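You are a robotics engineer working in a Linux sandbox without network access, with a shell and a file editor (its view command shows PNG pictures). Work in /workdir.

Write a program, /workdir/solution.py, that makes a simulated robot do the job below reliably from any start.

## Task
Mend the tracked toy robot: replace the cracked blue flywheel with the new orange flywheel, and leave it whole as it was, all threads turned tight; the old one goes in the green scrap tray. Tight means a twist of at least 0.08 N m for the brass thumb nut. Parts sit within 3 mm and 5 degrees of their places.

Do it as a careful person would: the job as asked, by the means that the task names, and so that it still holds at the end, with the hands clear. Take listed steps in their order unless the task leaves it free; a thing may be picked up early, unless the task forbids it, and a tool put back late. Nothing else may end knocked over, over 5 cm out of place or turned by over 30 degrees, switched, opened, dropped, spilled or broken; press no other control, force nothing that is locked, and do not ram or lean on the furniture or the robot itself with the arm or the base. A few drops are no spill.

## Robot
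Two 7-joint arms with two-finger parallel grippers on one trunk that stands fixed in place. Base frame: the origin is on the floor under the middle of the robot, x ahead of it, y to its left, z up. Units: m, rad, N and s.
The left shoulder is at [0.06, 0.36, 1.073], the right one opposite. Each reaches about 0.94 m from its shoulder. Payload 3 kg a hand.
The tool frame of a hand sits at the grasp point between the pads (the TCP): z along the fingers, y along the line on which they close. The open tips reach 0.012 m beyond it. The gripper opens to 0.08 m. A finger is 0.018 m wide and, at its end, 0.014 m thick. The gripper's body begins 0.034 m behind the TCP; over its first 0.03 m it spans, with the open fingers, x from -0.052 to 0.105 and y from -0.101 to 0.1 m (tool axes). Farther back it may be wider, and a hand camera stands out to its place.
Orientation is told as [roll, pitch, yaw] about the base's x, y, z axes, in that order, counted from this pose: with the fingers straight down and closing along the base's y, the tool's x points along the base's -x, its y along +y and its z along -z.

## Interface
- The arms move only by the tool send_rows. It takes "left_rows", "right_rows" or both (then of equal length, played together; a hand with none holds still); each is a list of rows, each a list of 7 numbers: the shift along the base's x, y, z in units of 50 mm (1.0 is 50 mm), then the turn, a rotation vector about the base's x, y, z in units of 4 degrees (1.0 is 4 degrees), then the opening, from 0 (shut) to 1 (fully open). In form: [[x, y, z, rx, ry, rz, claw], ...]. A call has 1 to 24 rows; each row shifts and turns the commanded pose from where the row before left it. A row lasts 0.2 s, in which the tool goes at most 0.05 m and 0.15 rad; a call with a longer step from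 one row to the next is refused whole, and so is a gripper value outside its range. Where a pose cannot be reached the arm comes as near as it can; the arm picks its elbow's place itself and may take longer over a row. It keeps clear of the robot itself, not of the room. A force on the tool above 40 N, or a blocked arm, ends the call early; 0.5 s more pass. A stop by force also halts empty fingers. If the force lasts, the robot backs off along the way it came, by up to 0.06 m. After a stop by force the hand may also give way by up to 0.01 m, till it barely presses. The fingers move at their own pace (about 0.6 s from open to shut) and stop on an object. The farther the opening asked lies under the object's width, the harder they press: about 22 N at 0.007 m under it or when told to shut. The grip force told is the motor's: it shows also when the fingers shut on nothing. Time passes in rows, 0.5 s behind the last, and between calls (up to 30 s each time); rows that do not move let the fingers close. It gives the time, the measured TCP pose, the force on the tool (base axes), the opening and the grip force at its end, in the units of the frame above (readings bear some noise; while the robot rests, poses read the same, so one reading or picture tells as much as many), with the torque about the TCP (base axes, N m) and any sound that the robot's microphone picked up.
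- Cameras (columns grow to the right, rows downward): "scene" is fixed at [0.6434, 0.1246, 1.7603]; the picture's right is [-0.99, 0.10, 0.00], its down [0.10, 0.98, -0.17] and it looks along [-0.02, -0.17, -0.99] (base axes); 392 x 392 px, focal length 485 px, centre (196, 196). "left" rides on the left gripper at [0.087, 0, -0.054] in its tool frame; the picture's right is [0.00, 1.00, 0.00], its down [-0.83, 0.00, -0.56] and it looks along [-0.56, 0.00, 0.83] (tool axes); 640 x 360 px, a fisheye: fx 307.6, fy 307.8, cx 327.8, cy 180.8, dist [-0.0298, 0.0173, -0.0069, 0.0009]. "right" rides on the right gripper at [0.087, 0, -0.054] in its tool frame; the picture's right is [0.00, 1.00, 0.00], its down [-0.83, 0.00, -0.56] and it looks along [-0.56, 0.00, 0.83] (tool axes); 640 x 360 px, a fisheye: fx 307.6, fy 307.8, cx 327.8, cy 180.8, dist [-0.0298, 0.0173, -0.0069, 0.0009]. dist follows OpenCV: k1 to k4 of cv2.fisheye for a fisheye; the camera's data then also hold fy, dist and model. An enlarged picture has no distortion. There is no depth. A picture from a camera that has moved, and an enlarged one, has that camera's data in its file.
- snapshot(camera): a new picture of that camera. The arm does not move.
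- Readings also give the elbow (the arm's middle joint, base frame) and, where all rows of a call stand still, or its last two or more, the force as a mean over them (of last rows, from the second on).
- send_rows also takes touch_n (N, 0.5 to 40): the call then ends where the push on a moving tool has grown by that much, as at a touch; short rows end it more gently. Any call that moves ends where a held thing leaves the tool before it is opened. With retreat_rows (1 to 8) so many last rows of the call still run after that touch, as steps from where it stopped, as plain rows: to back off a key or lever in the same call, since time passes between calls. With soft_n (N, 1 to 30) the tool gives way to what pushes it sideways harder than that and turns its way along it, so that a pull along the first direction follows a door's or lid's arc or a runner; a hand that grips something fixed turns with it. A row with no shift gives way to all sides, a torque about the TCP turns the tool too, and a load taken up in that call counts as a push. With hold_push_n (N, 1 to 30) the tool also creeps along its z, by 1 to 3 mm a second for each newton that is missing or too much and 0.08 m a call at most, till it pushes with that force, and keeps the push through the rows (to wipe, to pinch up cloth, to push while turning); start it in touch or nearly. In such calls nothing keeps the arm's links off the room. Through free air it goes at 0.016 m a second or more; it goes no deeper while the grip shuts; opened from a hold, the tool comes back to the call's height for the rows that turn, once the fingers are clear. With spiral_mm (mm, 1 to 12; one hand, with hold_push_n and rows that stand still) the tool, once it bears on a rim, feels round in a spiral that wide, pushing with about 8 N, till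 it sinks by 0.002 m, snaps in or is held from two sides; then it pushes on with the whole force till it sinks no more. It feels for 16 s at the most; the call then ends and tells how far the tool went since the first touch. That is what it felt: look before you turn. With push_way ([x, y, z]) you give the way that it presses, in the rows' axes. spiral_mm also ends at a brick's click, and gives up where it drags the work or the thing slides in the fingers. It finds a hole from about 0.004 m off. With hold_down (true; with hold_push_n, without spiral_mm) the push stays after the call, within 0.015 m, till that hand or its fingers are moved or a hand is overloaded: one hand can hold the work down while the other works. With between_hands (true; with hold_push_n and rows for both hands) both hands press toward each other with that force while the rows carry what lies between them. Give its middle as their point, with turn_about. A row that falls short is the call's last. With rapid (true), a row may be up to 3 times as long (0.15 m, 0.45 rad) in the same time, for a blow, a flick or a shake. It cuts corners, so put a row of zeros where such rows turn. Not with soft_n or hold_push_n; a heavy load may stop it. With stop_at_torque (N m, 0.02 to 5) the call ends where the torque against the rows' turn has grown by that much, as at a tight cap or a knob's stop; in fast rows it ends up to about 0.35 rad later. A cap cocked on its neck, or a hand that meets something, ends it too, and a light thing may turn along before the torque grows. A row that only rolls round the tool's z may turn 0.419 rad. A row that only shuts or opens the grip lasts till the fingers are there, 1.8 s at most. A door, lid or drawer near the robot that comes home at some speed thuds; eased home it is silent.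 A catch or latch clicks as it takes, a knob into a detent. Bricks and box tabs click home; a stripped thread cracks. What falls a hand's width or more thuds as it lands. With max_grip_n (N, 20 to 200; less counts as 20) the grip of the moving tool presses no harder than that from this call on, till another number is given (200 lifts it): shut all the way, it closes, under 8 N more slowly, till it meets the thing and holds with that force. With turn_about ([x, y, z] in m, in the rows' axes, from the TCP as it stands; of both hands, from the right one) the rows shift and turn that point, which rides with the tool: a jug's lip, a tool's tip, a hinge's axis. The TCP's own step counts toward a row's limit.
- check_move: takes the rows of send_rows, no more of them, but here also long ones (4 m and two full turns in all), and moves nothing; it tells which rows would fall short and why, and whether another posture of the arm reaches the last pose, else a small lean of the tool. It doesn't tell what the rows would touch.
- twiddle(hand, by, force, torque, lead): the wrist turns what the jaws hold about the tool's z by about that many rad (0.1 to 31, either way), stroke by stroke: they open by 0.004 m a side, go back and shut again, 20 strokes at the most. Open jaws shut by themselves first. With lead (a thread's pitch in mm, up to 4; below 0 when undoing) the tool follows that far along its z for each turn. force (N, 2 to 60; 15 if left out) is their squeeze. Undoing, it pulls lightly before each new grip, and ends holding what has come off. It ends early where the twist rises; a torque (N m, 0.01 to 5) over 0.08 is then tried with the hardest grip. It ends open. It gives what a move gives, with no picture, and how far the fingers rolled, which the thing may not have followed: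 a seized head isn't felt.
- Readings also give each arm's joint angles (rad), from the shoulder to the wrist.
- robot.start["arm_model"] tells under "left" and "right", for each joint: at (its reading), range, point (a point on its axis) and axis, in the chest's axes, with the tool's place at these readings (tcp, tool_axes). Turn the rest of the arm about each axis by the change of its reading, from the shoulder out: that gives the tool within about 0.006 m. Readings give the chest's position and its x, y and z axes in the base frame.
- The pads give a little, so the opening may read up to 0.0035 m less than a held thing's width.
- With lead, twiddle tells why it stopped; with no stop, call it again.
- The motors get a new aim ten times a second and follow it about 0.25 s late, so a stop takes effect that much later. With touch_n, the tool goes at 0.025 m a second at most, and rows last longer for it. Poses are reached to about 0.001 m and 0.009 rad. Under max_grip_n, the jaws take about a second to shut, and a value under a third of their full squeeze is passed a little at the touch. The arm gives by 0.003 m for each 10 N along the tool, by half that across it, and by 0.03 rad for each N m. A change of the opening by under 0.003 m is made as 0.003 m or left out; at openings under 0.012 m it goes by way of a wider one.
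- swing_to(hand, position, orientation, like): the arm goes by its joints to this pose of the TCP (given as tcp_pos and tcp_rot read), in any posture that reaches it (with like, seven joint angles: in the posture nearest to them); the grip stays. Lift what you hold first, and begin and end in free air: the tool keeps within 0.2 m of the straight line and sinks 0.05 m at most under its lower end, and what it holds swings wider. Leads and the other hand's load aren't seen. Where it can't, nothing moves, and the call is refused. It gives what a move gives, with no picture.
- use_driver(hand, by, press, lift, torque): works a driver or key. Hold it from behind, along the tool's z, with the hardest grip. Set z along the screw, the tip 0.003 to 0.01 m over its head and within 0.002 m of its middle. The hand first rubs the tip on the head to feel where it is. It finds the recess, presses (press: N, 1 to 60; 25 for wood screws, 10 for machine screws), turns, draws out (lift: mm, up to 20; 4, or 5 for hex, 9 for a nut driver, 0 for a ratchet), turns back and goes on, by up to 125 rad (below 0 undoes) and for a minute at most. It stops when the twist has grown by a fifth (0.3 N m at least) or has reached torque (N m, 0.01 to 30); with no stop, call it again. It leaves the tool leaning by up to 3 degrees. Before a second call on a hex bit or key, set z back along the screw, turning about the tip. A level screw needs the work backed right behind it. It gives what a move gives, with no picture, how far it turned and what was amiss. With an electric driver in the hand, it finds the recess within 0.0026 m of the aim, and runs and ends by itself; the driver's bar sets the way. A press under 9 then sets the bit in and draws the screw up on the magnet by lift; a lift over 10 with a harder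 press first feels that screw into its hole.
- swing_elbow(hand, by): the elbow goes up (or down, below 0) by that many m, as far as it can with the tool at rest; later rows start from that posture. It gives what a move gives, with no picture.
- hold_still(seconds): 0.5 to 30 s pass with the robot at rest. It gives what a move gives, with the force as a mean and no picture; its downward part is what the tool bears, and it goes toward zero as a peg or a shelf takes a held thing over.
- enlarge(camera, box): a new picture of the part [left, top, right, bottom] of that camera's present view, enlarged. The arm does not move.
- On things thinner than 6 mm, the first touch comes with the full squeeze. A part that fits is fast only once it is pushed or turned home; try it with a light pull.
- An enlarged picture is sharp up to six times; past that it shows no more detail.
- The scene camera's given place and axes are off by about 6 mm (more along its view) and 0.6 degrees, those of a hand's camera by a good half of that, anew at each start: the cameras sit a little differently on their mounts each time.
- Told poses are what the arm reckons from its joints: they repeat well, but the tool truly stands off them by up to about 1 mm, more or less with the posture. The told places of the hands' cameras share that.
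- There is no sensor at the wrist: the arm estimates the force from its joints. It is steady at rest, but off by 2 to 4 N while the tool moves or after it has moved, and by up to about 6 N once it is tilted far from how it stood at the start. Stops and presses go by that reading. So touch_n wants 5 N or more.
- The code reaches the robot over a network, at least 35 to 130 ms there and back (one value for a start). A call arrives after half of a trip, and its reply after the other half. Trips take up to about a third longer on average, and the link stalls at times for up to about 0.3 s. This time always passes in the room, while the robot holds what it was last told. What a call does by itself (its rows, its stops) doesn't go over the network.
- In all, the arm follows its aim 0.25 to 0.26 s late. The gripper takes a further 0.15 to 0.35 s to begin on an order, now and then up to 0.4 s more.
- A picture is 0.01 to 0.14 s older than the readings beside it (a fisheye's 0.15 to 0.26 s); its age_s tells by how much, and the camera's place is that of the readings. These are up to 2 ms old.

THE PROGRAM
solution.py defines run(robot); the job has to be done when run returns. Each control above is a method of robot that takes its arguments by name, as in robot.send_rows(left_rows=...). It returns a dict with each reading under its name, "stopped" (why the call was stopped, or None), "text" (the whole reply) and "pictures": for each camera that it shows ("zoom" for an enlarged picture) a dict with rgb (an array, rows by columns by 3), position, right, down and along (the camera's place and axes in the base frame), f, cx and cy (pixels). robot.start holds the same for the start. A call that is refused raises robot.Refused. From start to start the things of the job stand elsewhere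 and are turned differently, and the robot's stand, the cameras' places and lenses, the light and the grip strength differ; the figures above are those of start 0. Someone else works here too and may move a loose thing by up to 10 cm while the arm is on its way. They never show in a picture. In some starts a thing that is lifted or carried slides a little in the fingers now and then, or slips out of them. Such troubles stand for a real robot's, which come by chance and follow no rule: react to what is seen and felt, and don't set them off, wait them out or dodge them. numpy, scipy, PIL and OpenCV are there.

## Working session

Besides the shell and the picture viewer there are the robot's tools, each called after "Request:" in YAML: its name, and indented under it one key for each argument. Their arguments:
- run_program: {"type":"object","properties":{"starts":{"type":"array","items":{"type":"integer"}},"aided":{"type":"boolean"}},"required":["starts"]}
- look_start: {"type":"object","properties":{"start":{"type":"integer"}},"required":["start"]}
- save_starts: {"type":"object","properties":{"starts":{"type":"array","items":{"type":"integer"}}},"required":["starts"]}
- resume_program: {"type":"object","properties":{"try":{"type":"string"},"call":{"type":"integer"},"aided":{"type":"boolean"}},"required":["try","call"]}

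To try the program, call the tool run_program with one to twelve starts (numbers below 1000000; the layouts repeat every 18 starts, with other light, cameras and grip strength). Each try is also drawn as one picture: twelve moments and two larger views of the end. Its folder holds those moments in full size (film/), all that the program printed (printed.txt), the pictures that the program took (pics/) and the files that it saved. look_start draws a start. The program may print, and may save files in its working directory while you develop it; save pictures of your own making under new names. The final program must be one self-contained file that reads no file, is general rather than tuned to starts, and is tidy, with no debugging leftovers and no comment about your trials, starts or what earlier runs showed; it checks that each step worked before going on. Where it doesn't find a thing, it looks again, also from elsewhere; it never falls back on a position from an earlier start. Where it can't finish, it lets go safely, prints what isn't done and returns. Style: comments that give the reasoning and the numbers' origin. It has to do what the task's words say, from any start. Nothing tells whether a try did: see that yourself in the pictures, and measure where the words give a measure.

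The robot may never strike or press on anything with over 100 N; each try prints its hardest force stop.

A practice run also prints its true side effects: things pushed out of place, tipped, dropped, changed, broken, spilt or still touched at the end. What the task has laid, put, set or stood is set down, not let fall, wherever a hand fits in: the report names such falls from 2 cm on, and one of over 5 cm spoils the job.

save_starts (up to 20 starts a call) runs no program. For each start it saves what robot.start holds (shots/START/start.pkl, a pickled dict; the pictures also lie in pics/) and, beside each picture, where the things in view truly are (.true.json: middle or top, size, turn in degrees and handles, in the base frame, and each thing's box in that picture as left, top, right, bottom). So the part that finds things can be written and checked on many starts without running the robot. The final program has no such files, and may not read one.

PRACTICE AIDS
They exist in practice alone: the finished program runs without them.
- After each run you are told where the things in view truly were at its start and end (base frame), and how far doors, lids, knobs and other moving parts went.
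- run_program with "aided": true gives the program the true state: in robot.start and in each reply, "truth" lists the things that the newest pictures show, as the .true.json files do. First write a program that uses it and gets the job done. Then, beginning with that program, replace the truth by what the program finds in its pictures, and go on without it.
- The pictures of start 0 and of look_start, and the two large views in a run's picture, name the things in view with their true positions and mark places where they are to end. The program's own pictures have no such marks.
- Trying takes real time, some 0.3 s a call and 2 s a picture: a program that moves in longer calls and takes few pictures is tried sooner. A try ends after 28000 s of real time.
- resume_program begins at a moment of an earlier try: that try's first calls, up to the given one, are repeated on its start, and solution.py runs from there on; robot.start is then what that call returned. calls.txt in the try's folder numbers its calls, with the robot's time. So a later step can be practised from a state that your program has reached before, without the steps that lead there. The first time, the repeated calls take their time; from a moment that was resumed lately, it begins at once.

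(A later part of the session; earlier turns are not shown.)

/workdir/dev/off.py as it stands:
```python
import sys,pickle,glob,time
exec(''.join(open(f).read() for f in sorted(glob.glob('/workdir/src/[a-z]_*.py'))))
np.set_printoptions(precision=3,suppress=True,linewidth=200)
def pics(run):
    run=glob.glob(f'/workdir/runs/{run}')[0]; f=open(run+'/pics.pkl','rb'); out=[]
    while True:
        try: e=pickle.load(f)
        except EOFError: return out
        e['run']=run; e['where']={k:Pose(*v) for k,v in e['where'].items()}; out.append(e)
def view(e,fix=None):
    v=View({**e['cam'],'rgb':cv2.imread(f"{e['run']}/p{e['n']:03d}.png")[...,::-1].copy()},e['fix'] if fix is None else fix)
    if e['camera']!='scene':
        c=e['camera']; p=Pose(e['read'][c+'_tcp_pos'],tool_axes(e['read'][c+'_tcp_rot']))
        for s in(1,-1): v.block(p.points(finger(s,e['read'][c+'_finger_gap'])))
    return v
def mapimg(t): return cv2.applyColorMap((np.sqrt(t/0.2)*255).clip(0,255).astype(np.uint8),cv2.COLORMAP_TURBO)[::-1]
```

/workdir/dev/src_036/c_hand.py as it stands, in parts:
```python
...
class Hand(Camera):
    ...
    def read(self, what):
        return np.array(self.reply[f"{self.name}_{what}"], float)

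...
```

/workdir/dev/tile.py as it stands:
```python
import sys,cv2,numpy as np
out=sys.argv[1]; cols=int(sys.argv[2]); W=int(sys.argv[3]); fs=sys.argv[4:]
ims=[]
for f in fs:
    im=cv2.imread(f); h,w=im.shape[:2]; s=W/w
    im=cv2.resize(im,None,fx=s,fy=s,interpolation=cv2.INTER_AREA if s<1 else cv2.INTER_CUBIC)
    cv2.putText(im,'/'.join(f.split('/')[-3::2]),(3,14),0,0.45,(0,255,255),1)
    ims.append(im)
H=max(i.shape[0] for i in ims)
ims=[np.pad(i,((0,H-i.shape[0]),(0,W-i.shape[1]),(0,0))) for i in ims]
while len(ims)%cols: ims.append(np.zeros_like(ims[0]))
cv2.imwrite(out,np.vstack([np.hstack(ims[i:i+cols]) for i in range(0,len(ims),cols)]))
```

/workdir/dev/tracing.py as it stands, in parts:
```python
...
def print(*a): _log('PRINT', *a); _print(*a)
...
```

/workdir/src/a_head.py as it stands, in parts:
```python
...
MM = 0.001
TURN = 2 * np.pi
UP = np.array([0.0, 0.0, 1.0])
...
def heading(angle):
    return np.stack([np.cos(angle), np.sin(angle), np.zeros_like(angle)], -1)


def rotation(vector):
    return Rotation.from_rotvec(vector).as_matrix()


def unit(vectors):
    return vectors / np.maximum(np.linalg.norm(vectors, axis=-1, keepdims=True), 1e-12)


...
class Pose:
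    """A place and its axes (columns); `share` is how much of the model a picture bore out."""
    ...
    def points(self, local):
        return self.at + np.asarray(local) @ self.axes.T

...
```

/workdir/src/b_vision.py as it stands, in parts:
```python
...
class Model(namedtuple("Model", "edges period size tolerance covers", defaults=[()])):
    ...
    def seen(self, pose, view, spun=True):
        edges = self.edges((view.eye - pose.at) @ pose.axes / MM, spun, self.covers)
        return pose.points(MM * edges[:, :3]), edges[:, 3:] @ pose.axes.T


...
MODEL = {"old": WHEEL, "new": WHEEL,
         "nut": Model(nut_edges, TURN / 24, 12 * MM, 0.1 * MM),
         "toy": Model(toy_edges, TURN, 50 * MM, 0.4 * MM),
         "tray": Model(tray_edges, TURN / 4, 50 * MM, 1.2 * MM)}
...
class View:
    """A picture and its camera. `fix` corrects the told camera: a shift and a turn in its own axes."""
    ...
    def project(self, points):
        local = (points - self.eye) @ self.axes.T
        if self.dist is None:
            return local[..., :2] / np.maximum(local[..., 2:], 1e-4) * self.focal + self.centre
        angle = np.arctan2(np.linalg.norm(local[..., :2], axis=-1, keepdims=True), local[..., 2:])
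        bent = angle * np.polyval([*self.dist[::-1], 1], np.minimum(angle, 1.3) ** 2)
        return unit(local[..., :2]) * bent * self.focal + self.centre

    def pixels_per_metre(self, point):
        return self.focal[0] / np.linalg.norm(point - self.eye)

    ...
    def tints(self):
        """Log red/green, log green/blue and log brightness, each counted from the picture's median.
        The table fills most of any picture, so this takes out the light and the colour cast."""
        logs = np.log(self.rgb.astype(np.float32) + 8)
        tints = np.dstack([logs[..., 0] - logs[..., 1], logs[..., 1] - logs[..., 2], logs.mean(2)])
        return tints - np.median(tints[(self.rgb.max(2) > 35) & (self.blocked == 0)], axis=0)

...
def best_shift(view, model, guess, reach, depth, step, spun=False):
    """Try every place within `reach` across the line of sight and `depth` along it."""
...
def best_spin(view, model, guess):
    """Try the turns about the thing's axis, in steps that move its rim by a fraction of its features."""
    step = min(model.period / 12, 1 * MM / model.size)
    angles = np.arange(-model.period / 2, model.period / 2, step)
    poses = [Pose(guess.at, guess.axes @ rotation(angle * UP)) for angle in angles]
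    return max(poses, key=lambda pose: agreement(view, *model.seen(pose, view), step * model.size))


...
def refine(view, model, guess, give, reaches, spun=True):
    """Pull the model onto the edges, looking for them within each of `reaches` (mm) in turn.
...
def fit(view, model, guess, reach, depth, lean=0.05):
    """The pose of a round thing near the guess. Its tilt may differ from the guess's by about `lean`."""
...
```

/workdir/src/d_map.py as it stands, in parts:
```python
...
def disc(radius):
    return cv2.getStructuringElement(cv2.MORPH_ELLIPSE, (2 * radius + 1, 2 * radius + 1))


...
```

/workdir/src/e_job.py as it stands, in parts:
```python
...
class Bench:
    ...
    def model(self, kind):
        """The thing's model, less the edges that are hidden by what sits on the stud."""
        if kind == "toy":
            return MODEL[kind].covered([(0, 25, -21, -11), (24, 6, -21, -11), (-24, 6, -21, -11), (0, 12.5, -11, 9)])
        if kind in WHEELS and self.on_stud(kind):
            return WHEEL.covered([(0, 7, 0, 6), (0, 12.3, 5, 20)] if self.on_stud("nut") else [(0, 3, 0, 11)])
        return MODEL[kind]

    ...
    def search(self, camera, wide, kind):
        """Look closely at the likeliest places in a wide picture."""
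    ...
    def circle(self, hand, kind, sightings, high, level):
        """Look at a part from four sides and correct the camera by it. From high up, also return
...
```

Request:
resume_program:
  try: "039_start2053"
  call: 173
  aided: true

```text
start 2053: the program ran to its end; ended at 1314 s after 533 calls; force stops 0; side effects: none; picture: runs/041_start2053/film.png
truly, at the start (base frame, m): tracked toy robot middle [0.612, 0.015, 0.833], turned -93.0 degrees; orange flywheel middle [0.708, 0.218, 0.805], turned -86.0 degrees; brass thumb nut middle [0.612, 0.019, 0.863], turned -93.0 degrees; cracked blue flywheel middle [0.612, 0.019, 0.851], turned -93.0 degrees; green scrap tray top [0.69, -0.13, 0.804], turned -87.0 degrees; green scrap tray middle [0.69, -0.13, 0.813], turned -87.0 degrees; blue armour brick middle [0.891, 0.375, 0.842], turned 10.0 degrees; white flipper toy robot rear wheels middle [0.894, 0.375, 0.811], turned to -0.0 degrees (shut 0.0, open 360.0); blue score dial middle [0.903, -0.169, 0.817], turned to 0.0 degrees (shut 0.0, open 200.0)
truly, at the end (base frame, m): tracked toy robot middle [0.613, 0.014, 0.833], turned -82.0 degrees; orange flywheel middle [0.708, 0.218, 0.805], turned -86.0 degrees; brass thumb nut middle [0.619, 0.139, 0.812], turned -11.0 degrees; cracked blue flywheel middle [0.612, 0.019, 0.851], turned -83.0 degrees; green scrap tray top [0.691, -0.134, 0.804], turned -84.0 degrees; green scrap tray middle [0.691, -0.134, 0.813], turned -84.0 degrees; trophy cup middle [0.885, 0.05, 0.853], turned -100.0 degrees; red score dial middle [0.903, -0.077, 0.817], turned to 0.0 degrees (shut 0.0, open 200.0)
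truly, parts that move: white flipper toy robot rear wheels turns from 0 (shut) to 360 (open) degrees: -0 at the start, -0 to -0 on the way, -0 at the end; blue score dial turns from 0 (shut) to 200 (open) degrees: 0 at the start, 0 to 0 on the way, 0 at the end; red score dial turns from 0 (shut) to 200 (open) degrees: 0 at the start, 0 to 0 on the way, 0 at the end; white flipper toy robot front wheels turns from 0 (shut) to 360 (open) degrees: -0 at the start, -0 to -0 on the way, -0 at the end; grey scoop of the white robot turns from 0 (shut) to 70 (open) degrees: -0 at the start, -0 to -0 on the way, -0 at the end; bell plunger slides from 0 (shut) to 6 (open) mm: -0 at the start, -0 to -0 on the way, -0 at the end
   - there is no way to take the thumb nut where it lies.
   - there is no way to take the thumb nut where it lies.
   ok ([30.0, 97.0, -60.0], 0)
DROP nut (0, 30) None true ([-14.0, 152.0, -60.0], 180) seen [-13.0, 151.0, -59.0] 176
   - the left hand was stopped on its way.
   ok ([-45.0, 131.0, -60.0], 0)
DROP nut (28, 5) None true ([91.0, 12.0, -60.0], 0) seen [90.0, 12.0, -59.0] 2
   ok ([91.0, 12.0, -60.0], 0)
DROP nut (-30, 5) None true ([-118.0, 22.0, -55.0], 90) seen [-34.0, -1.0, -29.0] 109
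   - there is no way to take the thumb nut where it lies.
   - the thumb nut is nowhere to be seen.
   - there is no way to take the thumb nut where it lies.
   - there is no way to take the thumb nut where it lies.
   - there is no way to take the thumb nut where it lies.
   FAILED ([-118.0, 22.0, -55.0], 90)
```

```bash
cd /workdir; r=runs/041_start2053; grep -n -E "STOP|DROP|STATE|PRINT|turn_over|draw_clear" $r/trace.txt | cut -c1-230; n=$(grep -n "DROP (-30" $r/trace.txt | cut -d: -f1); sed -n "$n,+60p" $r/trace.txt | grep -v -E "find (toy|tray|old|new)|fit_flat|wheel" | cut -c1-170
```

```text
10: 296.9   draw_clear left nut
11: 304.0     STOP left stopped in row 12 (left hand): the force on the tool changed by as much as  goal [ 0.6634  0.0272  0.829   0.      0.     -0.0873  0.    ] at [0.6634 0.0269 0.8362] F [-1.8 -0.4  0.8] gap 0.0
12: 305.8 PRINT    - there is no way to take the thumb nut where it lies.
42: 346.3   draw_clear left nut
43: 353.2     STOP left stopped in row 15 (left hand): the force on the tool changed by as much as  goal [ 0.6646  0.028   0.8294  0.      0.     -0.1745  0.    ] at [0.6645 0.0274 0.8357] F [ 0.3 -0.1  0.7] gap 0.0
44: 354.9 PRINT    - there is no way to take the thumb nut where it lies.
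77: 384.3   turn_over left
83: 423.9     STOP right stopped in row 9 (right hand): the force on the tool changed by as much as  goal [ 0.7127  0.0014  0.8098  0.0032 -0.0097  2.7925  0.    ] at [0.7124 0.0015 0.8153] F [ 0.3 -1.7  1.8] gap 0.0226
87: 426.4 STATE 79
97: 453.4 DROP (0, 30)
118: 459.7 STATE 103
132: 485.6   turn_over left
133: 487.8     STOP left stopped in row 7 (left hand): the held thing left the tool; the commanded p goal [0.65   0.04   1.0406 0.     0.     0.     0.    ] at [0.724  0.0489 0.898 ] F [0.3 0.3 0.1] gap 0.0
134: 487.8 PRINT    - the left hand was stopped on its way.
157: 495.4 STATE 126
169: 525.1 DROP (28, 5)
190: 531.7 STATE 151
191: 531.7 STATE 152
203: 558.9 DROP (-30, 5)
304: 689.5 STATE 238
318: 730.6   draw_clear left nut
319: 730.6 PRINT    - there is no way to take the thumb nut where it lies.
413: 877.2 PRINT    - the thumb nut is nowhere to be seen.
500:1006.3   draw_clear left nut
501:1006.3 PRINT    - there is no way to take the thumb nut where it lies.
582:1132.4   draw_clear left nut
583:1132.4 PRINT    - there is no way to take the thumb nut where it lies.
698:1314.0   draw_clear left nut
699:1314.0 PRINT    - there is no way to take the thumb nut where it lies.
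701:1314.0 STATE 533
 558.9 DROP (-30, 5)
 558.9 find_all
 563.8     -> <[0.6121, 0.0195, 0.8668] yaw -82.5 tilt 0.0 s 0.97>
 563.8     -> <[0.6908, -0.1327, 0.7995] yaw 5.4 tilt 0.0 s 0.80>
 563.8   find nut pic70
 563.8     fit pic73 nut <[0.6167, 0.0568, 0.8876] yaw -0.5 tilt 1.3 s 0.25> off [3.7, 6.2, -1.7]
 563.8     TUMBLED pic73 nut <[0.6137, 0.0515, 0.8834] yaw -93.3 tilt 90.2 s 0.37> 0.7s
 563.8     fit pic74 nut <[0.6184, 0.1361, 0.8424] yaw 3.9 tilt 0.8 s 0.34> off [0.4, 1.1, 6.8]
 563.8     TUMBLED pic74 nut <[0.62, 0.1444, 0.8265] yaw -8.7 tilt 76.4 s 0.44> 0.7s
 563.8     fit pic75 nut <[0.9183, 0.074, 0.7745] yaw -2.6 tilt 1.5 s 0.32> off [21.3, 9.5, -61.1]
 563.8     TUMBLED pic75 nut <[0.9094, 0.072, 0.8217] yaw -74.0 tilt 124.7 s 0.39> 0.7s
 563.8     fit pic76 nut <[0.9128, -0.1738, 0.7863] yaw -0.3 tilt 2.0 s 0.37> off [18.8, -5.8, -49.3]
 563.8     TUMBLED pic76 nut <[0.8984, -0.1687, 0.8305] yaw -1.7 tilt 14.7 s 0.45> 0.7s
 563.8     fit pic77 nut <[0.9009, -0.0792, 0.8213] yaw 0.1 tilt 1.6 s 0.39> off [6.9, 0.3, -14.3]
 563.8     TUMBLED pic77 nut <[0.8997, -0.0789, 0.8277] yaw -2.7 tilt 14.4 s 0.51> 0.7s
 563.8     fit pic78 nut <[0.6116, 0.0175, 0.8706] yaw -2.2 tilt 1.2 s 0.19> off [-0.5, -2.0, 0.7]
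 563.8     TUMBLED pic78 nut <[0.618, 0.026, 0.8642] yaw 38.0 tilt 91.2 s 0.31> 0.7s
 576.1     fit pic80 nut <[0.6037, 0.1512, 0.7886] yaw -1.6 tilt 1.1 s 0.22> off [-24.8, 19.2, -47.0]
 576.1     TUMBLED pic80 nut <[0.6129, 0.1497, 0.7957] yaw -0.3 tilt 128.2 s 0.39> 1.7s
 576.1     fit pic81 nut <[0.4127, 0.29, 0.8153] yaw -3.8 tilt 1.9 s 0.26> off [-32.8, 14.0, -20.3]
 576.1     TUMBLED pic81 nut <[0.4204, 0.3055, 0.8192] yaw -37.0 tilt 89.6 s 0.58> 1.6s
 576.1     fit pic82 nut <[0.6279, 0.1289, 0.8385] yaw 5.2 tilt 1.7 s 0.22> off [-3.6, 8.9, 2.9]
 576.1     TUMBLED pic82 nut <[0.6064, 0.1328, 0.7857] yaw -57.6 tilt 143.7 s 0.27> 1.6s
 576.1     fit pic83 nut <[0.734, -0.161, 0.8338] yaw -7.5 tilt 2.1 s 0.31> off [0.5, -2.0, -1.8]
 576.1     TUMBLED pic83 nut <[0.7451, -0.1853, 0.7956] yaw -90.7 tilt 90.1 s 0.44> 1.6s
 588.0     fit pic85 nut <[0.8662, 0.0552, 0.8356] yaw -0.1 tilt 1.7 s 0.29> off [-0.8, -4.8, -0.0]
 588.0     TUMBLED pic85 nut <[0.9033, 0.0456, 0.8077] yaw -18.0 tilt 89.5 s 0.52> 1.6s
 588.0     fit pic86 nut <[0.6165, 0.1455, 0.8347] yaw 0.7 tilt 1.4 s 0.18> off [1.5, 6.0, -0.9]
 588.0     TUMBLED pic86 nut <[0.6168, 0.1347, 0.8314] yaw 68.1 tilt 89.1 s 0.29> 1.7s
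 588.0     fit pic87 nut <[0.8392, 0.0761, 0.8356] yaw 2.3 tilt 1.0 s 0.27> off [2.2, 1.1, 0.0]
 588.0     TUMBLED pic87 nut <[0.8764, 0.057, 0.7884] yaw 122.9 tilt 126.6 s 0.35> 1.6s
 588.0     fit pic88 nut <[0.8711, 0.0403, 0.7989] yaw -2.2 tilt 0.9 s 0.30> off [35.6, -16.7, -36.7]
 588.0     TUMBLED pic88 nut <[0.8518, 0.0433, 0.8221] yaw -118.6 tilt 126.5 s 0.32> 1.6s
 599.7     fit pic90 nut <[0.6233, 0.1477, 0.8093] yaw -2.8 tilt 1.5 s 0.24> off [14.3, 17.2, -26.3]
 599.7     TUMBLED pic90 nut <[0.6226, 0.1419, 0.8037] yaw -15.5 tilt 89.6 s 0.43> 1.7s
 599.7     fit pic91 nut <[0.7166, -0.0907, 0.8377] yaw 4.5 tilt 2.4 s 0.20> off [-0.4, 0.8, 2.1]
 599.7     TUMBLED pic91 nut <[0.7069, -0.0889, 0.8155] yaw 7.4 tilt 108.8 s 0.38> 1.7s
 599.7     fit pic92 nut <[0.6204, 0.1392, 0.7963] yaw 5.7 tilt 0.8 s 0.21> off [17.4, 19.2, -39.3]
 599.7     TUMBLED pic92 nut <[0.6221, 0.1477, 0.8081] yaw -14.9 tilt 89.5 s 0.42> 1.6s
 599.7     fit pic93 nut <[0.855, 0.0661, 0.8169] yaw -5.1 tilt 1.0 s 0.31> off [24.0, 4.6, -18.7]
 599.7     TUMBLED pic93 nut <[0.8929, 0.0662, 0.7924] yaw 10.8 tilt 89.8 s 0.50> 1.6s
 614.5     fit pic95 nut <[0.5963, 0.1339, 0.7757] yaw -0.4 tilt 0.8 s 0.24> off [-33.7, -8.6, -59.9]
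 614.5     TUMBLED pic95 nut <[0.6147, 0.1429, 0.8012] yaw -8.8 tilt 102.7 s 0.37> 1.6s
 614.5     fit pic96 nut <[0.5994, 0.0395, 0.794] yaw 7.1 tilt 2.6 s 0.27> off [-24.6, -23.5, -41.6]
 614.5     TUMBLED pic96 nut <[0.6101, 0.0624, 0.8149] yaw 9.4 tilt 108.2 s 0.45> 1.7s
 614.5     fit pic97 nut <[0.7341, -0.1968, 0.804] yaw 6.0 tilt 0.4 s 0.28> off [0.6, -43.8, -31.6]
 614.5     TUMBLED pic97 nut <[0.7242, -0.1996, 0.8112] yaw 3.0 tilt 37.3 s 0.48> 1.6s
 614.5     fit pic98 nut <[0.7081, 0.2183, 0.8148] yaw -2.0 tilt 0.6 s 0.15> off [6.1, 5.3, -20.8]
 614.5     TUMBLED pic98 nut <[0.6847, 0.2281, 0.8084] yaw 40.2 tilt 73.8 s 0.22> 1.7s
 626.6     fit pic100 nut <[0.6266, 0.1186, 0.7737] yaw -2.8 tilt 1.3 s 0.24> off [11.6, -32.9, -61.9]
 626.6     TUMBLED pic100 nut <[0.6043, 0.1557, 0.8514] yaw -119.7 tilt 143.8 s 0.28> 1.7s
 626.6     fit pic101 nut <[0.8692, 0.058, 0.8331] yaw 0.0 tilt 1.5 s 0.24> off [2.2, -6.5, -2.5]
 626.6     TUMBLED pic101 nut <[0.8902, 0.0417, 0.7873] yaw 110.6 tilt 143.2 s 0.35> 1.6s
 626.6     fit pic102 nut <[0.8481, 0.0781, 0.8261] yaw -0.6 tilt 1.3 s 0.28> off [11.1, -4.4, -9.5]
 626.6     TUMBLED pic102 nut <[0.8241, 0.0866, 0.8537] yaw -0.2 tilt 40.7 s 0.58> 1.6s
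 626.6     fit pic103 nut <[0.8326, 0.0602, 0.8366] yaw 5.8 tilt 1.8 s 0.23> off [-2.9, -4.3, 1.0]
 626.6     TUMBLED pic103 nut <[0.8713, 0.0388, 0.807] yaw -6.7 tilt 40.7 s 0.41> 1.6s
```

```bash
cd /workdir; r=runs/041_start2053; sed -n 264,304p $r/trace.txt | grep -E "TUMBLED.*s 0.[5-9]" | cut -c1-150; grep -E "TUMBLED.*s 0.[6-9]" $r/trace.txt | tail -8 | cut -c1-150; python3 dev/tile.py dev/t.png 4 380 $r/p074.png $r/p080.png $r/p082.png $r/p086.png $r/p090.png $r/p092.png $r/p095.png $r/p081.png
```

```text
 638.5     TUMBLED pic105 nut <[0.8118, 0.0644, 0.8609] yaw -4.7 tilt 36.4 s 0.50> 1.6s
 664.0     TUMBLED pic117 nut <[0.6362, -0.149, 0.8723] yaw -11.1 tilt 73.5 s 0.52> 1.7s
 676.1     TUMBLED pic123 nut <[0.6155, 0.0617, 0.7795] yaw -154.0 tilt 108.8 s 0.67> 1.7s
 474.1       TUMBLED pic45 nut <[0.7612, 0.0528, 0.8007] yaw -1.3 tilt 179.9 s 0.85> 2.7s
 480.3       TUMBLED pic46 nut <[0.7613, 0.0531, 0.8007] yaw -1.3 tilt 179.8 s 0.85> 2.7s
 676.1     TUMBLED pic123 nut <[0.6155, 0.0617, 0.7795] yaw -154.0 tilt 108.8 s 0.67> 1.7s
 806.3     TUMBLED pic165 nut <[0.8247, 0.0824, 0.8528] yaw -9.0 tilt 40.6 s 0.60> 2.0s
 960.6     TUMBLED pic224 nut <[0.8778, 0.0616, 0.8072] yaw -2.9 tilt 37.4 s 0.60> 1.9s
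1037.3     TUMBLED pic252 nut <[0.602, 0.0633, 0.8034] yaw 12.0 tilt 111.3 s 0.60> 2.0s
1081.4     TUMBLED pic267 nut <[0.8256, 0.0867, 0.8524] yaw 1.7 tilt 40.8 s 0.64> 1.9s
1260.7     TUMBLED pic331 nut <[0.6187, 0.0563, 0.7876] yaw -161.4 tilt 109.1 s 0.66> 1.7s
```

View /workdir/dev/t.png

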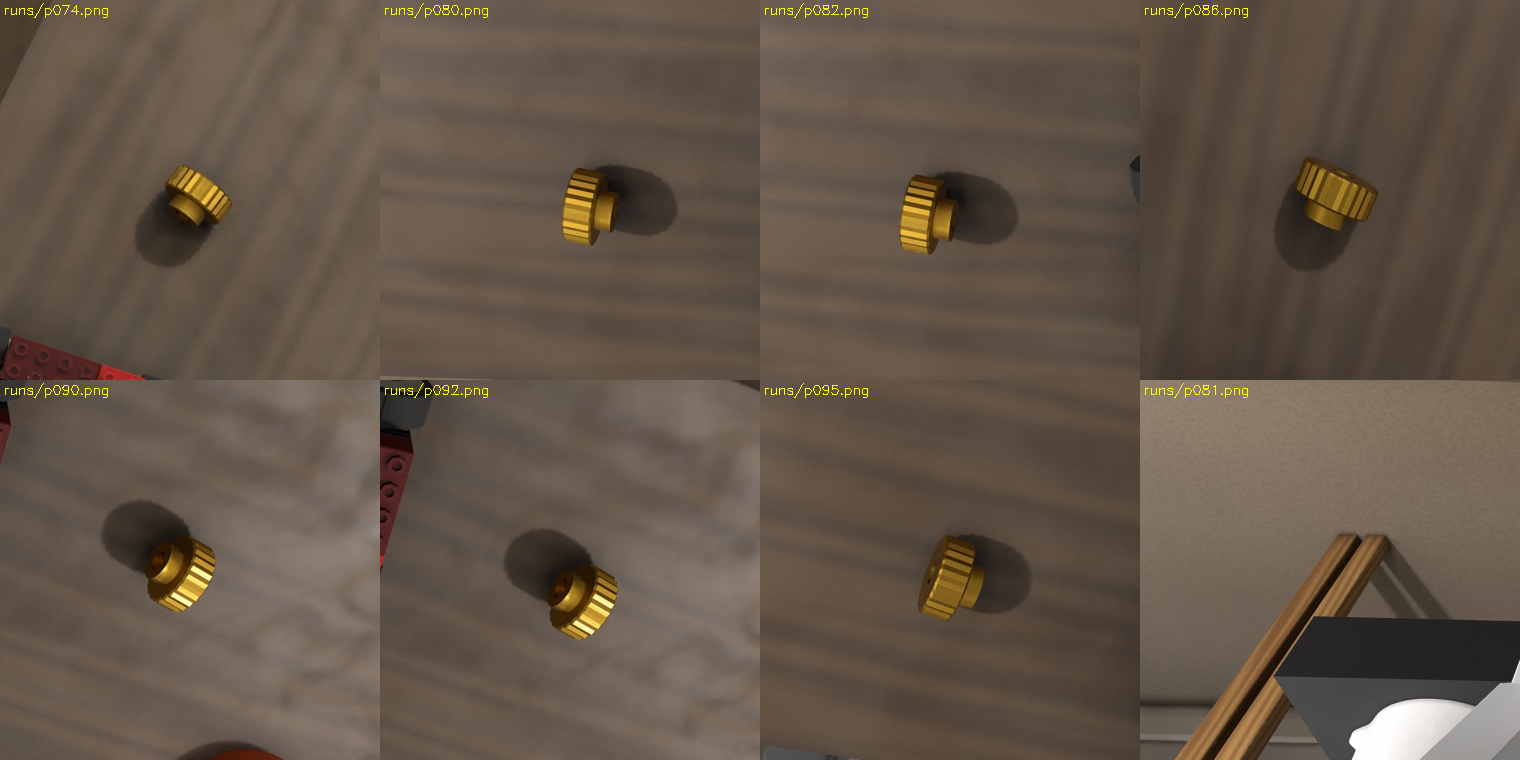

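```bash
cd /workdir; nproc; cat > dev/tset.py <<'E'
exec(open('/workdir/dev/off.py').read())
import re
def tset():
    out=[]
    spec={'041_start2053':lambda n:(0.619,0.139,0.812) if n>=73 else (0.655,0.027,0.812) if n<20 else None,
          '039_start2053':lambda n:(0.655,0.027,0.812) if n>=23 else None,
          '040_start2053':lambda n:(0.655,0.027,0.812) if n<=2 or n==3 else None}
    for run,truth in spec.items():
        P={e['n']:e for e in pics(run)}; L=open(f'/workdir/runs/{run}/trace.txt').read().split('\n')
        for a,b in zip(L,L[1:]):
            m=re.search(r'TUMBLED pic(\d+) nut',b); f=re.search(r'fit pic(\d+) nut <\[(.*?)\].*off \[(.*?)\]',a)
            if m and f and truth(int(m[1])) and int(m[1])<200:
                n=int(m[1]); g=np.array(eval(f[2]))-np.array(eval(f[3]))*MM-0.007*UP; t=np.array(truth(n)); v=view(P[n])
                pos=np.linalg.norm(np.cross(unit(g-v.eye),t-v.eye))<0.016
                out.append((run,n,P[n],g,t,pos))
    return out
E
cat > dev/t7.py <<'E'
exec(open('/workdir/dev/tset.py').read())
S=tset(); print(len(S),sum(s[5] for s in S))
ims=[]
for run,n,e,g,t,pos in S:
    if pos:
        v=view(e); c=v.project(t); w=2.2*v.pixels_per_metre(t)*0.012; k=100/w
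        M=np.array([[k,0,-k*(c[0]-w)],[0,k,-k*(c[1]-w)]],float)
        T=v.tints(); ch=np.clip(T[...,1]*255/0.8,0,255).astype(np.uint8)
        ims.append(np.hstack([cv2.warpAffine(v.rgb,M,(200,200))[...,::-1],cv2.warpAffine(np.dstack([ch]*3),M,(200,200))]))
ims=ims[::2][:20]
while len(ims)%4: ims.append(0*ims[0])
cv2.imwrite('dev/t.png',np.vstack([np.hstack(ims[i:i+4]) for i in range(0,len(ims),4)]))
E
python3 dev/t7.py
```

```text
2
120 48
```

View /workdir/dev/t.png

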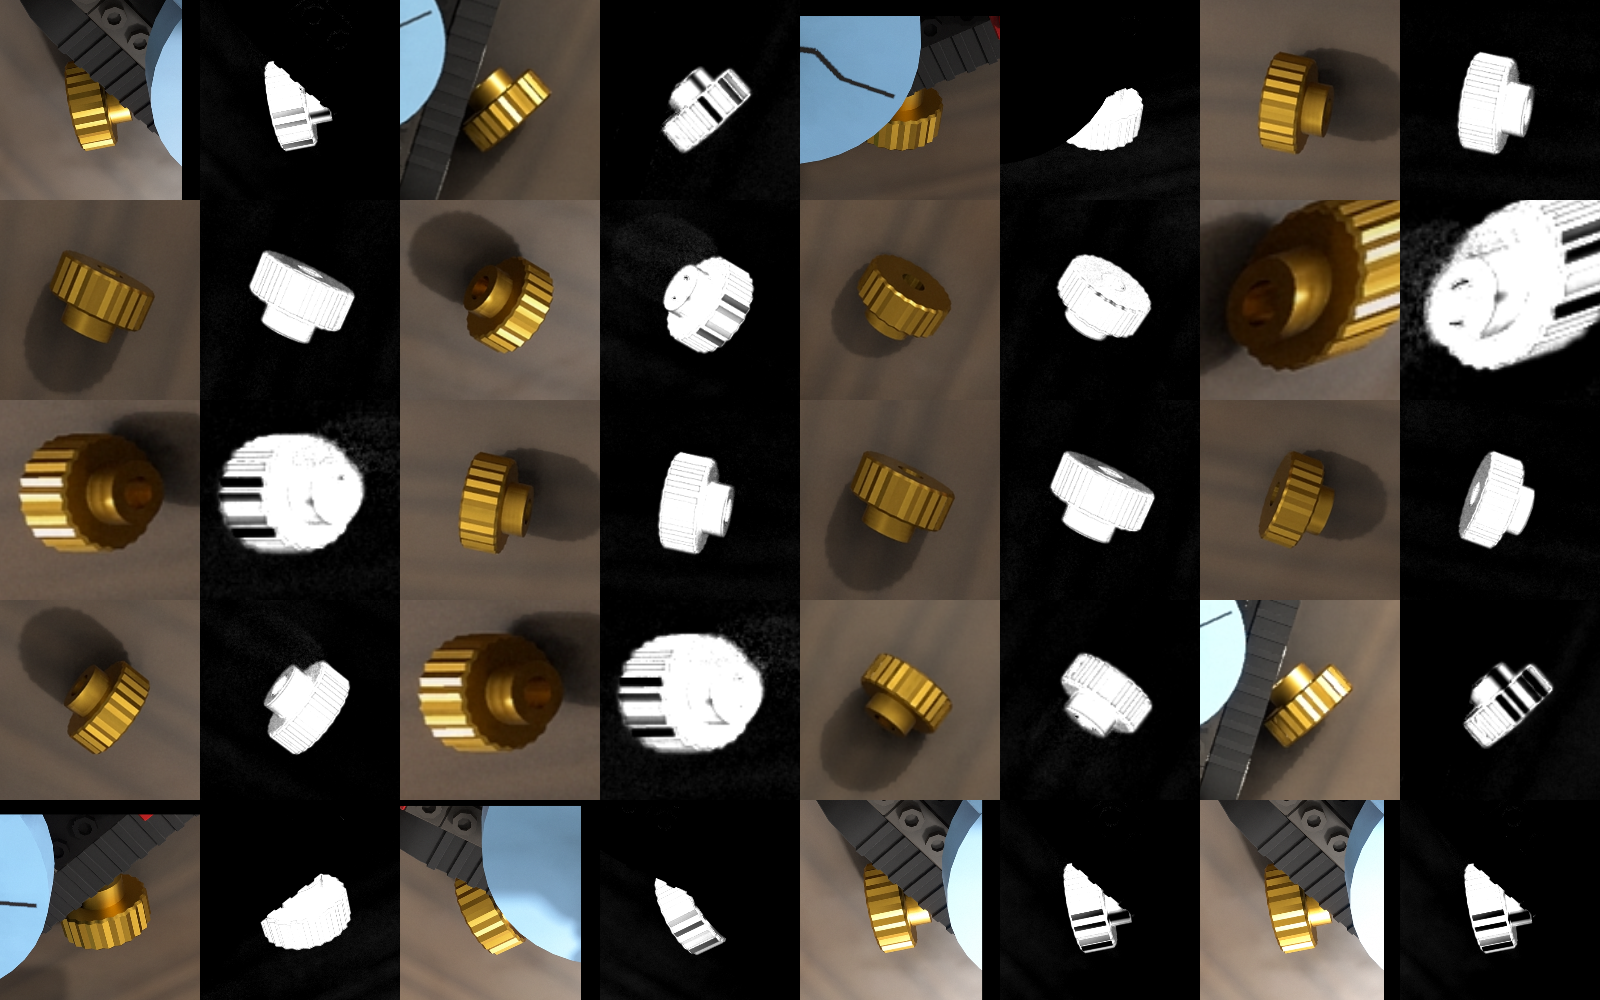

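```bash
cd /workdir; cat > dev/t8.py <<'E'
exec(open('/workdir/dev/tset.py').read())
def brass(view, at):
    mask=(cv2.GaussianBlur(view.tints()[...,1],(0,0),1)>0.3).astype(np.uint8)
    mask=cv2.morphologyEx(mask,cv2.MORPH_CLOSE,disc(int(np.ceil(1.5*MM*view.pixels_per_metre(at)))))
    return View({**view.picture,'rgb':np.dstack([200*mask]*3)},view.fix,view.blocked)
def ft(view,middle,reach,depth):
    kind='nut'; model=MODEL[kind]; sil=brass(view,middle); found=[]
    for tilt in np.arange(11)*TURN/20:
        for way in np.linspace(0,TURN,max(1,round(20*np.sin(tilt))),endpoint=False):
            axes=rotation(tilt*heading(way)); found.append(best_shift(sil,model,Pose(middle+0.007*axes[:,2],axes),reach,depth,model.size/9))
    found.sort(key=lambda p:-p.share); out=[]
    for p in found[:6]:
        q=fit(sil,model,p,3*MM,min(depth,20*MM),lean=0.2)
        r=refine(view,model,best_spin(view,model,q),[5*MM]*3+[0.1,0.1,0.2],(0.5,0.3,0.2,0.15,0.15)); r.sil=q.share; r.q=q; out.append(r)
    return max(out,key=lambda p:p.share)
S=tset(); part=int(sys.argv[1])
for i,(run,n,e,g,t,pos) in enumerate(S):
    if i%2!=part: continue
    v=view(e); t0=time.time(); far=np.linalg.norm(g-t)>0.012
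    p=ft(v,g,12*MM,40*MM if far else 25*MM); m=p.points(-0.007*UP)
    print('POS' if pos else 'neg',run[:3],n,e['camera'][0],f'share {p.share:.2f} sil {p.sil:.2f} tilt {np.degrees(p.tilt):.0f} az {np.degrees(np.arctan2(p.axes[1,2],p.axes[0,2])):.0f}',np.round((m-t)*1000) if pos else np.round(m,3),f'{time.time()-t0:.1f}s',flush=True)
E
(OMP_NUM_THREADS=1 python3 dev/t8.py 0 > /tmp/a0.txt & OMP_NUM_THREADS=1 python3 dev/t8.py 1 > /tmp/a1.txt; wait); cat /tmp/a0.txt /tmp/a1.txt | grep POS | sort -k2,2 -k3,3n; cat /tmp/a0.txt /tmp/a1.txt | grep neg | sort -k6,6nr | head -8
```

```text
POS 039 24 s share 0.65 sil 0.48 tilt 89 az -23 [-1. -1. 15.] 0.9s
POS 039 27 l share 0.46 sil 0.24 tilt 113 az -172 [ 16.  19. -31.] 3.1s
POS 039 28 l share 0.29 sil 0.16 tilt 160 az -140 [-2.  3.  9.] 3.0s
POS 039 33 l share 0.76 sil 0.53 tilt 90 az -22 [ 0. -0.  1.] 2.5s
POS 039 38 l share 0.33 sil 0.22 tilt 126 az -112 [ 17.  13. -16.] 3.2s
POS 039 39 l share 0.32 sil 0.20 tilt 144 az -144 [-0.  3.  7.] 3.1s
POS 039 44 l share 0.42 sil 0.23 tilt 113 az -172 [ 14.  17. -27.] 2.9s
POS 039 45 l share 0.32 sil 0.16 tilt 113 az -170 [ 6. -1. -3.] 2.9s
POS 039 50 l share 0.28 sil 0.19 tilt 101 az 158 [ 20.  26. -32.] 2.9s
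POS 039 51 l share 0.31 sil 0.20 tilt 53 az -20 [ 9. -4. -4.] 2.9s
POS 039 56 l share 0.77 sil 0.42 tilt 90 az -22 [ 0. -0.  1.] 2.4s
POS 039 61 l share 0.35 sil 0.19 tilt 107 az 155 [10. -1. -0.] 3.0s
POS 039 62 l share 0.63 sil 0.26 tilt 90 az 158 [ 5. -1.  1.] 2.4s
POS 039 67 l share 0.55 sil 0.22 tilt 90 az -22 [0. 0. 1.] 3.0s
POS 039 68 l share 0.35 sil 0.16 tilt 111 az -171 [ 6. -1. -2.] 2.9s
POS 040 1 l share 0.34 sil 0.24 tilt 76 az -31 [ 2.  3. -4.] 3.1s
POS 040 2 l share 0.31 sil 0.17 tilt 159 az -141 [-2.  3.  9.] 3.0s
POS 040 3 l share 0.41 sil 0.26 tilt 88 az -20 [1. 1. 0.] 3.0s
POS 041 1 l share 0.41 sil 0.27 tilt 113 az -172 [ 15.  19. -32.] 3.0s
POS 041 2 l share 0.30 sil 0.17 tilt 159 az -141 [-2.  3.  9.] 2.9s
POS 041 10 s share 0.72 sil 0.45 tilt 89 az -23 [ 0. -1.  2.] 1.0s
POS 041 13 l share 0.44 sil 0.36 tilt 90 az -21 [-0. -3.  3.] 2.5s
POS 041 14 l share 0.26 sil 0.19 tilt 112 az -146 [ 22.  -2. -20.] 3.1s
POS 041 74 s share 0.62 sil 0.45 tilt 90 az 79 [-0. -2.  7.] 1.0s
POS 041 80 l share 0.30 sil 0.19 tilt 71 az 65 [-4.  3. -8.] 2.2s
POS 041 82 l share 0.29 sil 0.10 tilt 125 az -158 [11. -8. 21.] 2.3s
POS 041 86 l share 0.34 sil 0.26 tilt 85 az -103 [ 1.  3. 26.] 2.2s
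POS 041 90 l share 0.40 sil 0.32 tilt 39 az 110 [-1. -1.  2.] 2.2s
POS 041 92 l share 0.32 sil 0.14 tilt 161 az -45 [-13. -13.  29.] 2.2s
POS 041 95 l share 0.32 sil 0.17 tilt 90 az 76 [-3. -1. -5.] 2.2s
POS 041 100 l share 0.35 sil 0.28 tilt 139 az 65 [ 1. -4. -6.] 2.1s
POS 041 106 l share 0.46 sil 0.33 tilt 62 az 91 [-0. -0.  2.] 2.2s
POS 041 110 r share 0.37 sil 0.28 tilt 43 az -100 [-1.  5. -2.] 2.0s
POS 041 120 r share 0.44 sil 0.36 tilt 34 az 5 [ 1. -2. -0.] 2.0s
POS 041 122 r share 0.35 sil 0.24 tilt 65 az -56 [ -4.  12. -11.] 2.0s
POS 041 138 s share 0.63 sil 0.39 tilt 90 az 79 [-0. -2.  7.] 1.0s
POS 041 144 l share 0.33 sil 0.21 tilt 70 az 67 [ -5.   4. -10.] 2.2s
POS 041 147 l share 0.31 sil 0.18 tilt 85 az 73 [12. -8. 27.] 2.3s
POS 041 150 l share 0.29 sil 0.23 tilt 107 az 77 [  2.  -4. -14.] 2.3s
POS 041 154 l share 0.37 sil 0.21 tilt 158 az -26 [-5. -4. 12.] 2.2s
POS 041 159 l share 0.35 sil 0.27 tilt 89 az 78 [-2. -0. -2.] 2.2s
POS 041 164 l share 0.28 sil 0.25 tilt 70 az -107 [0. 4. 2.] 2.2s
POS 041 169 l share 0.45 sil 0.36 tilt 62 az 91 [-0.  0.  2.] 2.2s
POS 041 174 r share 0.41 sil 0.28 tilt 38 az -87 [ 1.  8. -6.] 2.0s
POS 041 184 r share 0.66 sil 0.34 tilt 90 az -101 [3. 3. 0.] 2.1s
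POS 041 186 r share 0.49 sil 0.32 tilt 37 az 6 [ 2. -2.  0.] 2.1s
POS 041 192 s share 0.62 sil 0.44 tilt 90 az 79 [-0. -2.  8.] 1.0s
POS 041 198 l share 0.34 sil 0.21 tilt 91 az 86 [-6.  3. -9.] 2.2s
neg 041 112 r share 0.65 sil 0.25 tilt 40 az -10 [0.805 0.04  0.849] 2.1s
neg 041 151 l share 0.65 sil 0.21 tilt 43 az -10 [0.832 0.075 0.838] 2.1s
neg 041 103 l share 0.63 sil 0.26 tilt 41 az -10 [0.821 0.09  0.848] 2.1s
neg 041 152 l share 0.61 sil 0.22 tilt 43 az -10 [0.83  0.061 0.838] 2.1s
neg 041 166 l share 0.60 sil 0.22 tilt 41 az -10 [0.822 0.09  0.847] 2.1s
neg 041 102 l share 0.59 sil 0.41 tilt 41 az -10 [0.817 0.093 0.852] 2.1s
neg 041 88 l share 0.57 sil 0.25 tilt 43 az -10 [0.827 0.063 0.84 ] 2.2s
neg 041 172 l share 0.56 sil 0.51 tilt 143 az 170 [0.898 0.063 0.8  ] 2.0s
```

```bash
cd /workdir; cat > dev/t9.py <<'E'
exec(open('/workdir/dev/tset.py').read())
S=[s for s in tset() if s[5] and s[0].startswith('041') and s[1]>70]
model=MODEL['nut']; ims=[]
for run,n,e,g,t,pos in S[:12]:
    v=view(e); ax=rotation(TURN/4*heading(np.radians(79+90.)))
    p0=Pose(t+0.007*ax[:,2],ax)
    p=fit(v,model,p0,3*MM,5*MM,lean=0.1); c=best_shift(v,model,p0,4*MM,0,model.size/9)
    q=refine(v,model,best_spin(v,model,p0),[5*MM]*3+[0.1,0.1,0.2],(1,0.5,0.3,0.2,0.15,0.15))
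    print(n,e['camera'],f'fit {p.share:.2f} refine {q.share:.2f} coarse {c.share:.2f} ppm {v.pixels_per_metre(t)*MM:.1f}',np.round((p.at-p0.at)*1000,1),np.round((v.eye-p.at)@p.axes/MM))
    pts,_=model.seen(p,v); c=v.project(t); w=2.0*v.pixels_per_metre(t)*0.012; k=200/w
    M=np.array([[k,0,-k*(c[0]-w)],[0,k,-k*(c[1]-w)]],float); im=cv2.warpAffine(v.rgb,M,(400,400),flags=cv2.INTER_CUBIC)
    for u in v.project(pts): cv2.circle(im,tuple(int(round(x)) for x in M@[*u,1]),1,(0,0,255),-1)
    ims.append(im[...,::-1])
cv2.imwrite('dev/t.png',np.vstack([np.hstack(ims[i:i+4]) for i in range(0,12,4)]))
E
python3 dev/t9.py
```

```text
74 scene fit 0.69 refine 0.66 coarse 0.48 ppm 2.9 [ 0.1 -0.5  0.8] [ -48. -963. -221.]
80 left fit 0.64 refine 0.44 coarse 0.52 ppm 4.9 [-0.6 -0.1  1.9] [ 108. -291.  -64.]
82 left fit 0.64 refine 0.46 coarse 0.51 ppm 5.0 [-0.5 -0.1  2.1] [  40. -308.  -63.]
86 left fit 0.75 refine 0.34 coarse 0.44 ppm 5.1 [-0.9 -0.1  2.2] [ -64. -272.   28.]
90 left fit 0.77 refine 0.76 coarse 0.50 ppm 5.0 [-1.4 -1.   2.6] [-120. -270. -162.]
92 left fit 0.73 refine 0.72 coarse 0.50 ppm 5.0 [-1.3 -0.9  2.4] [-119. -271. -162.]
95 left fit 0.79 refine 0.74 coarse 0.43 ppm 5.6 [0.  0.2 2.1] [ 100. -286.   52.]
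100 left fit 0.78 refine 0.39 coarse 0.40 ppm 5.6 [-0.3  0.1  1.8] [ -92. -271.  117.]
106 left fit 0.71 refine 0.74 coarse 0.49 ppm 5.6 [-0.5 -0.3  2.5] [-121. -270.  -81.]
110 right fit 0.76 refine 0.29 coarse 0.18 ppm 1.6 [-2.   0.3  1.2] [-101. -277. -240.]
120 right fit 0.80 refine 0.29 coarse 0.25 ppm 2.2 [ 1.5 -1.9 -0. ] [ 170. -300. -291.]
122 right fit 0.48 refine 0.33 coarse 0.22 ppm 2.1 [ 1.1 -1.  -0.6] [ 189. -293. -287.]
```

View /workdir/dev/t.png

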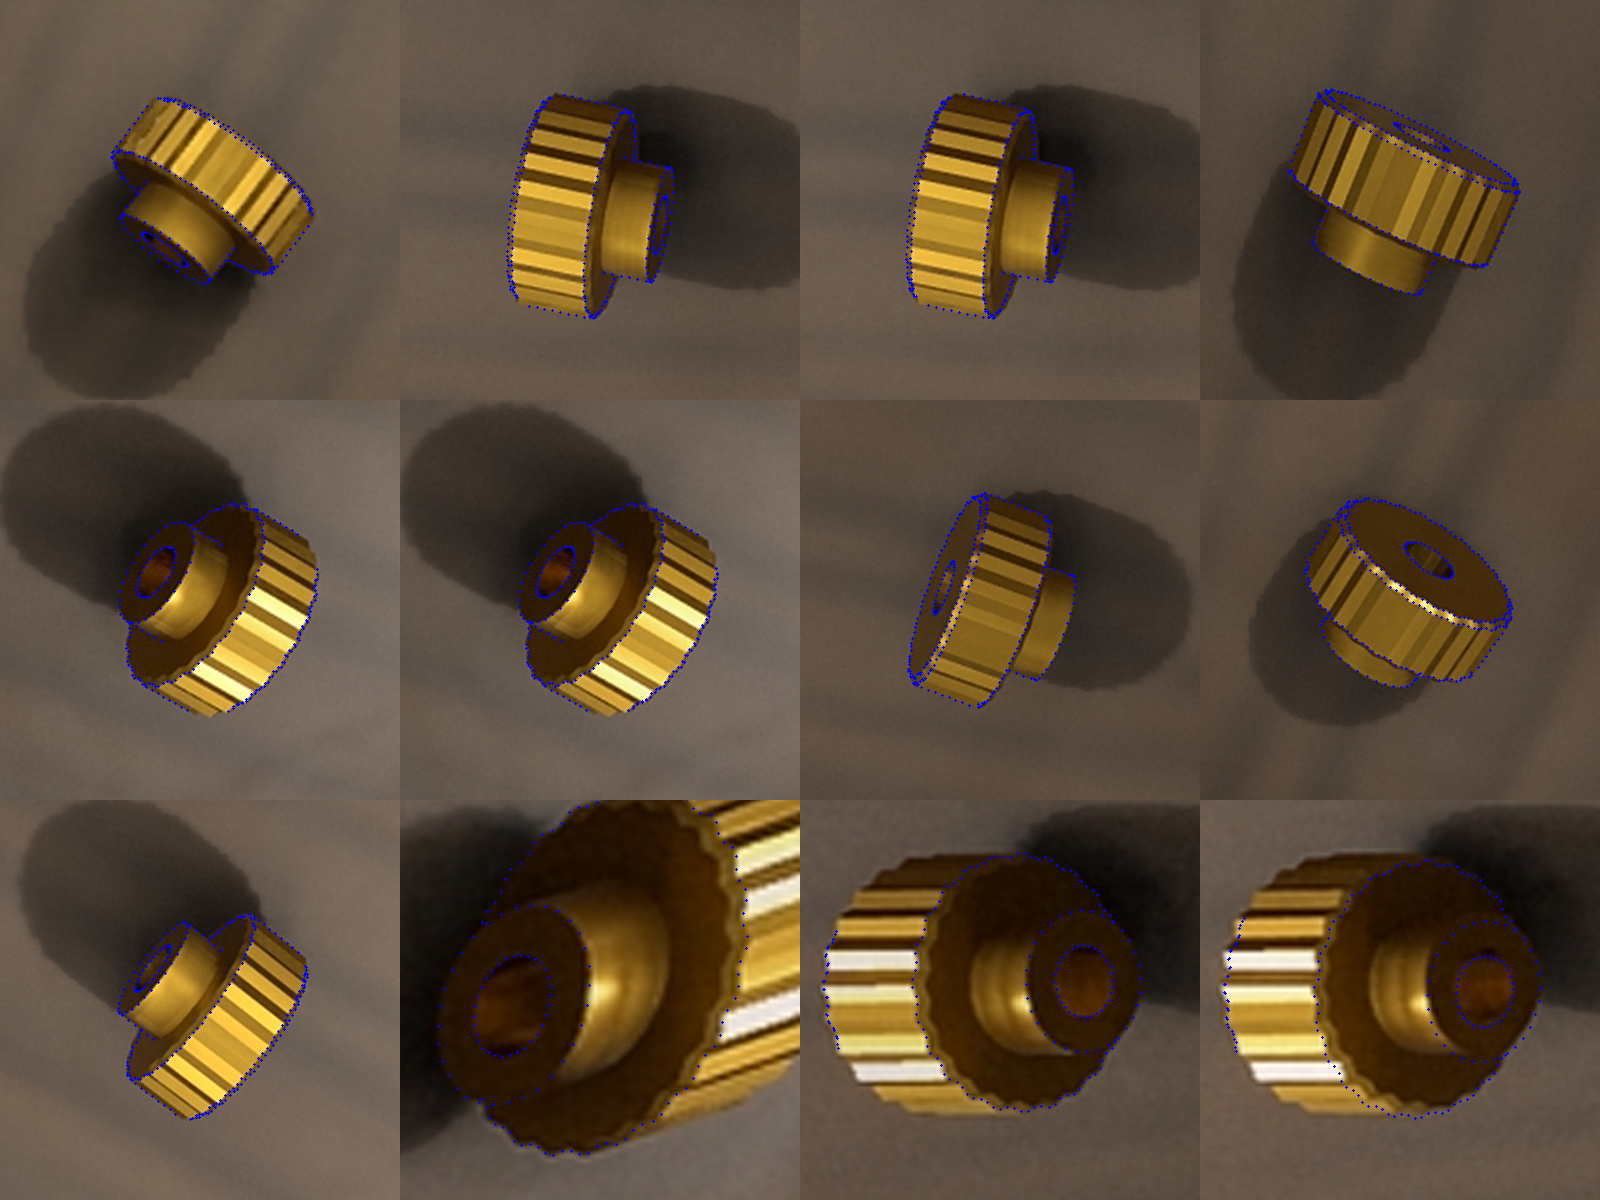

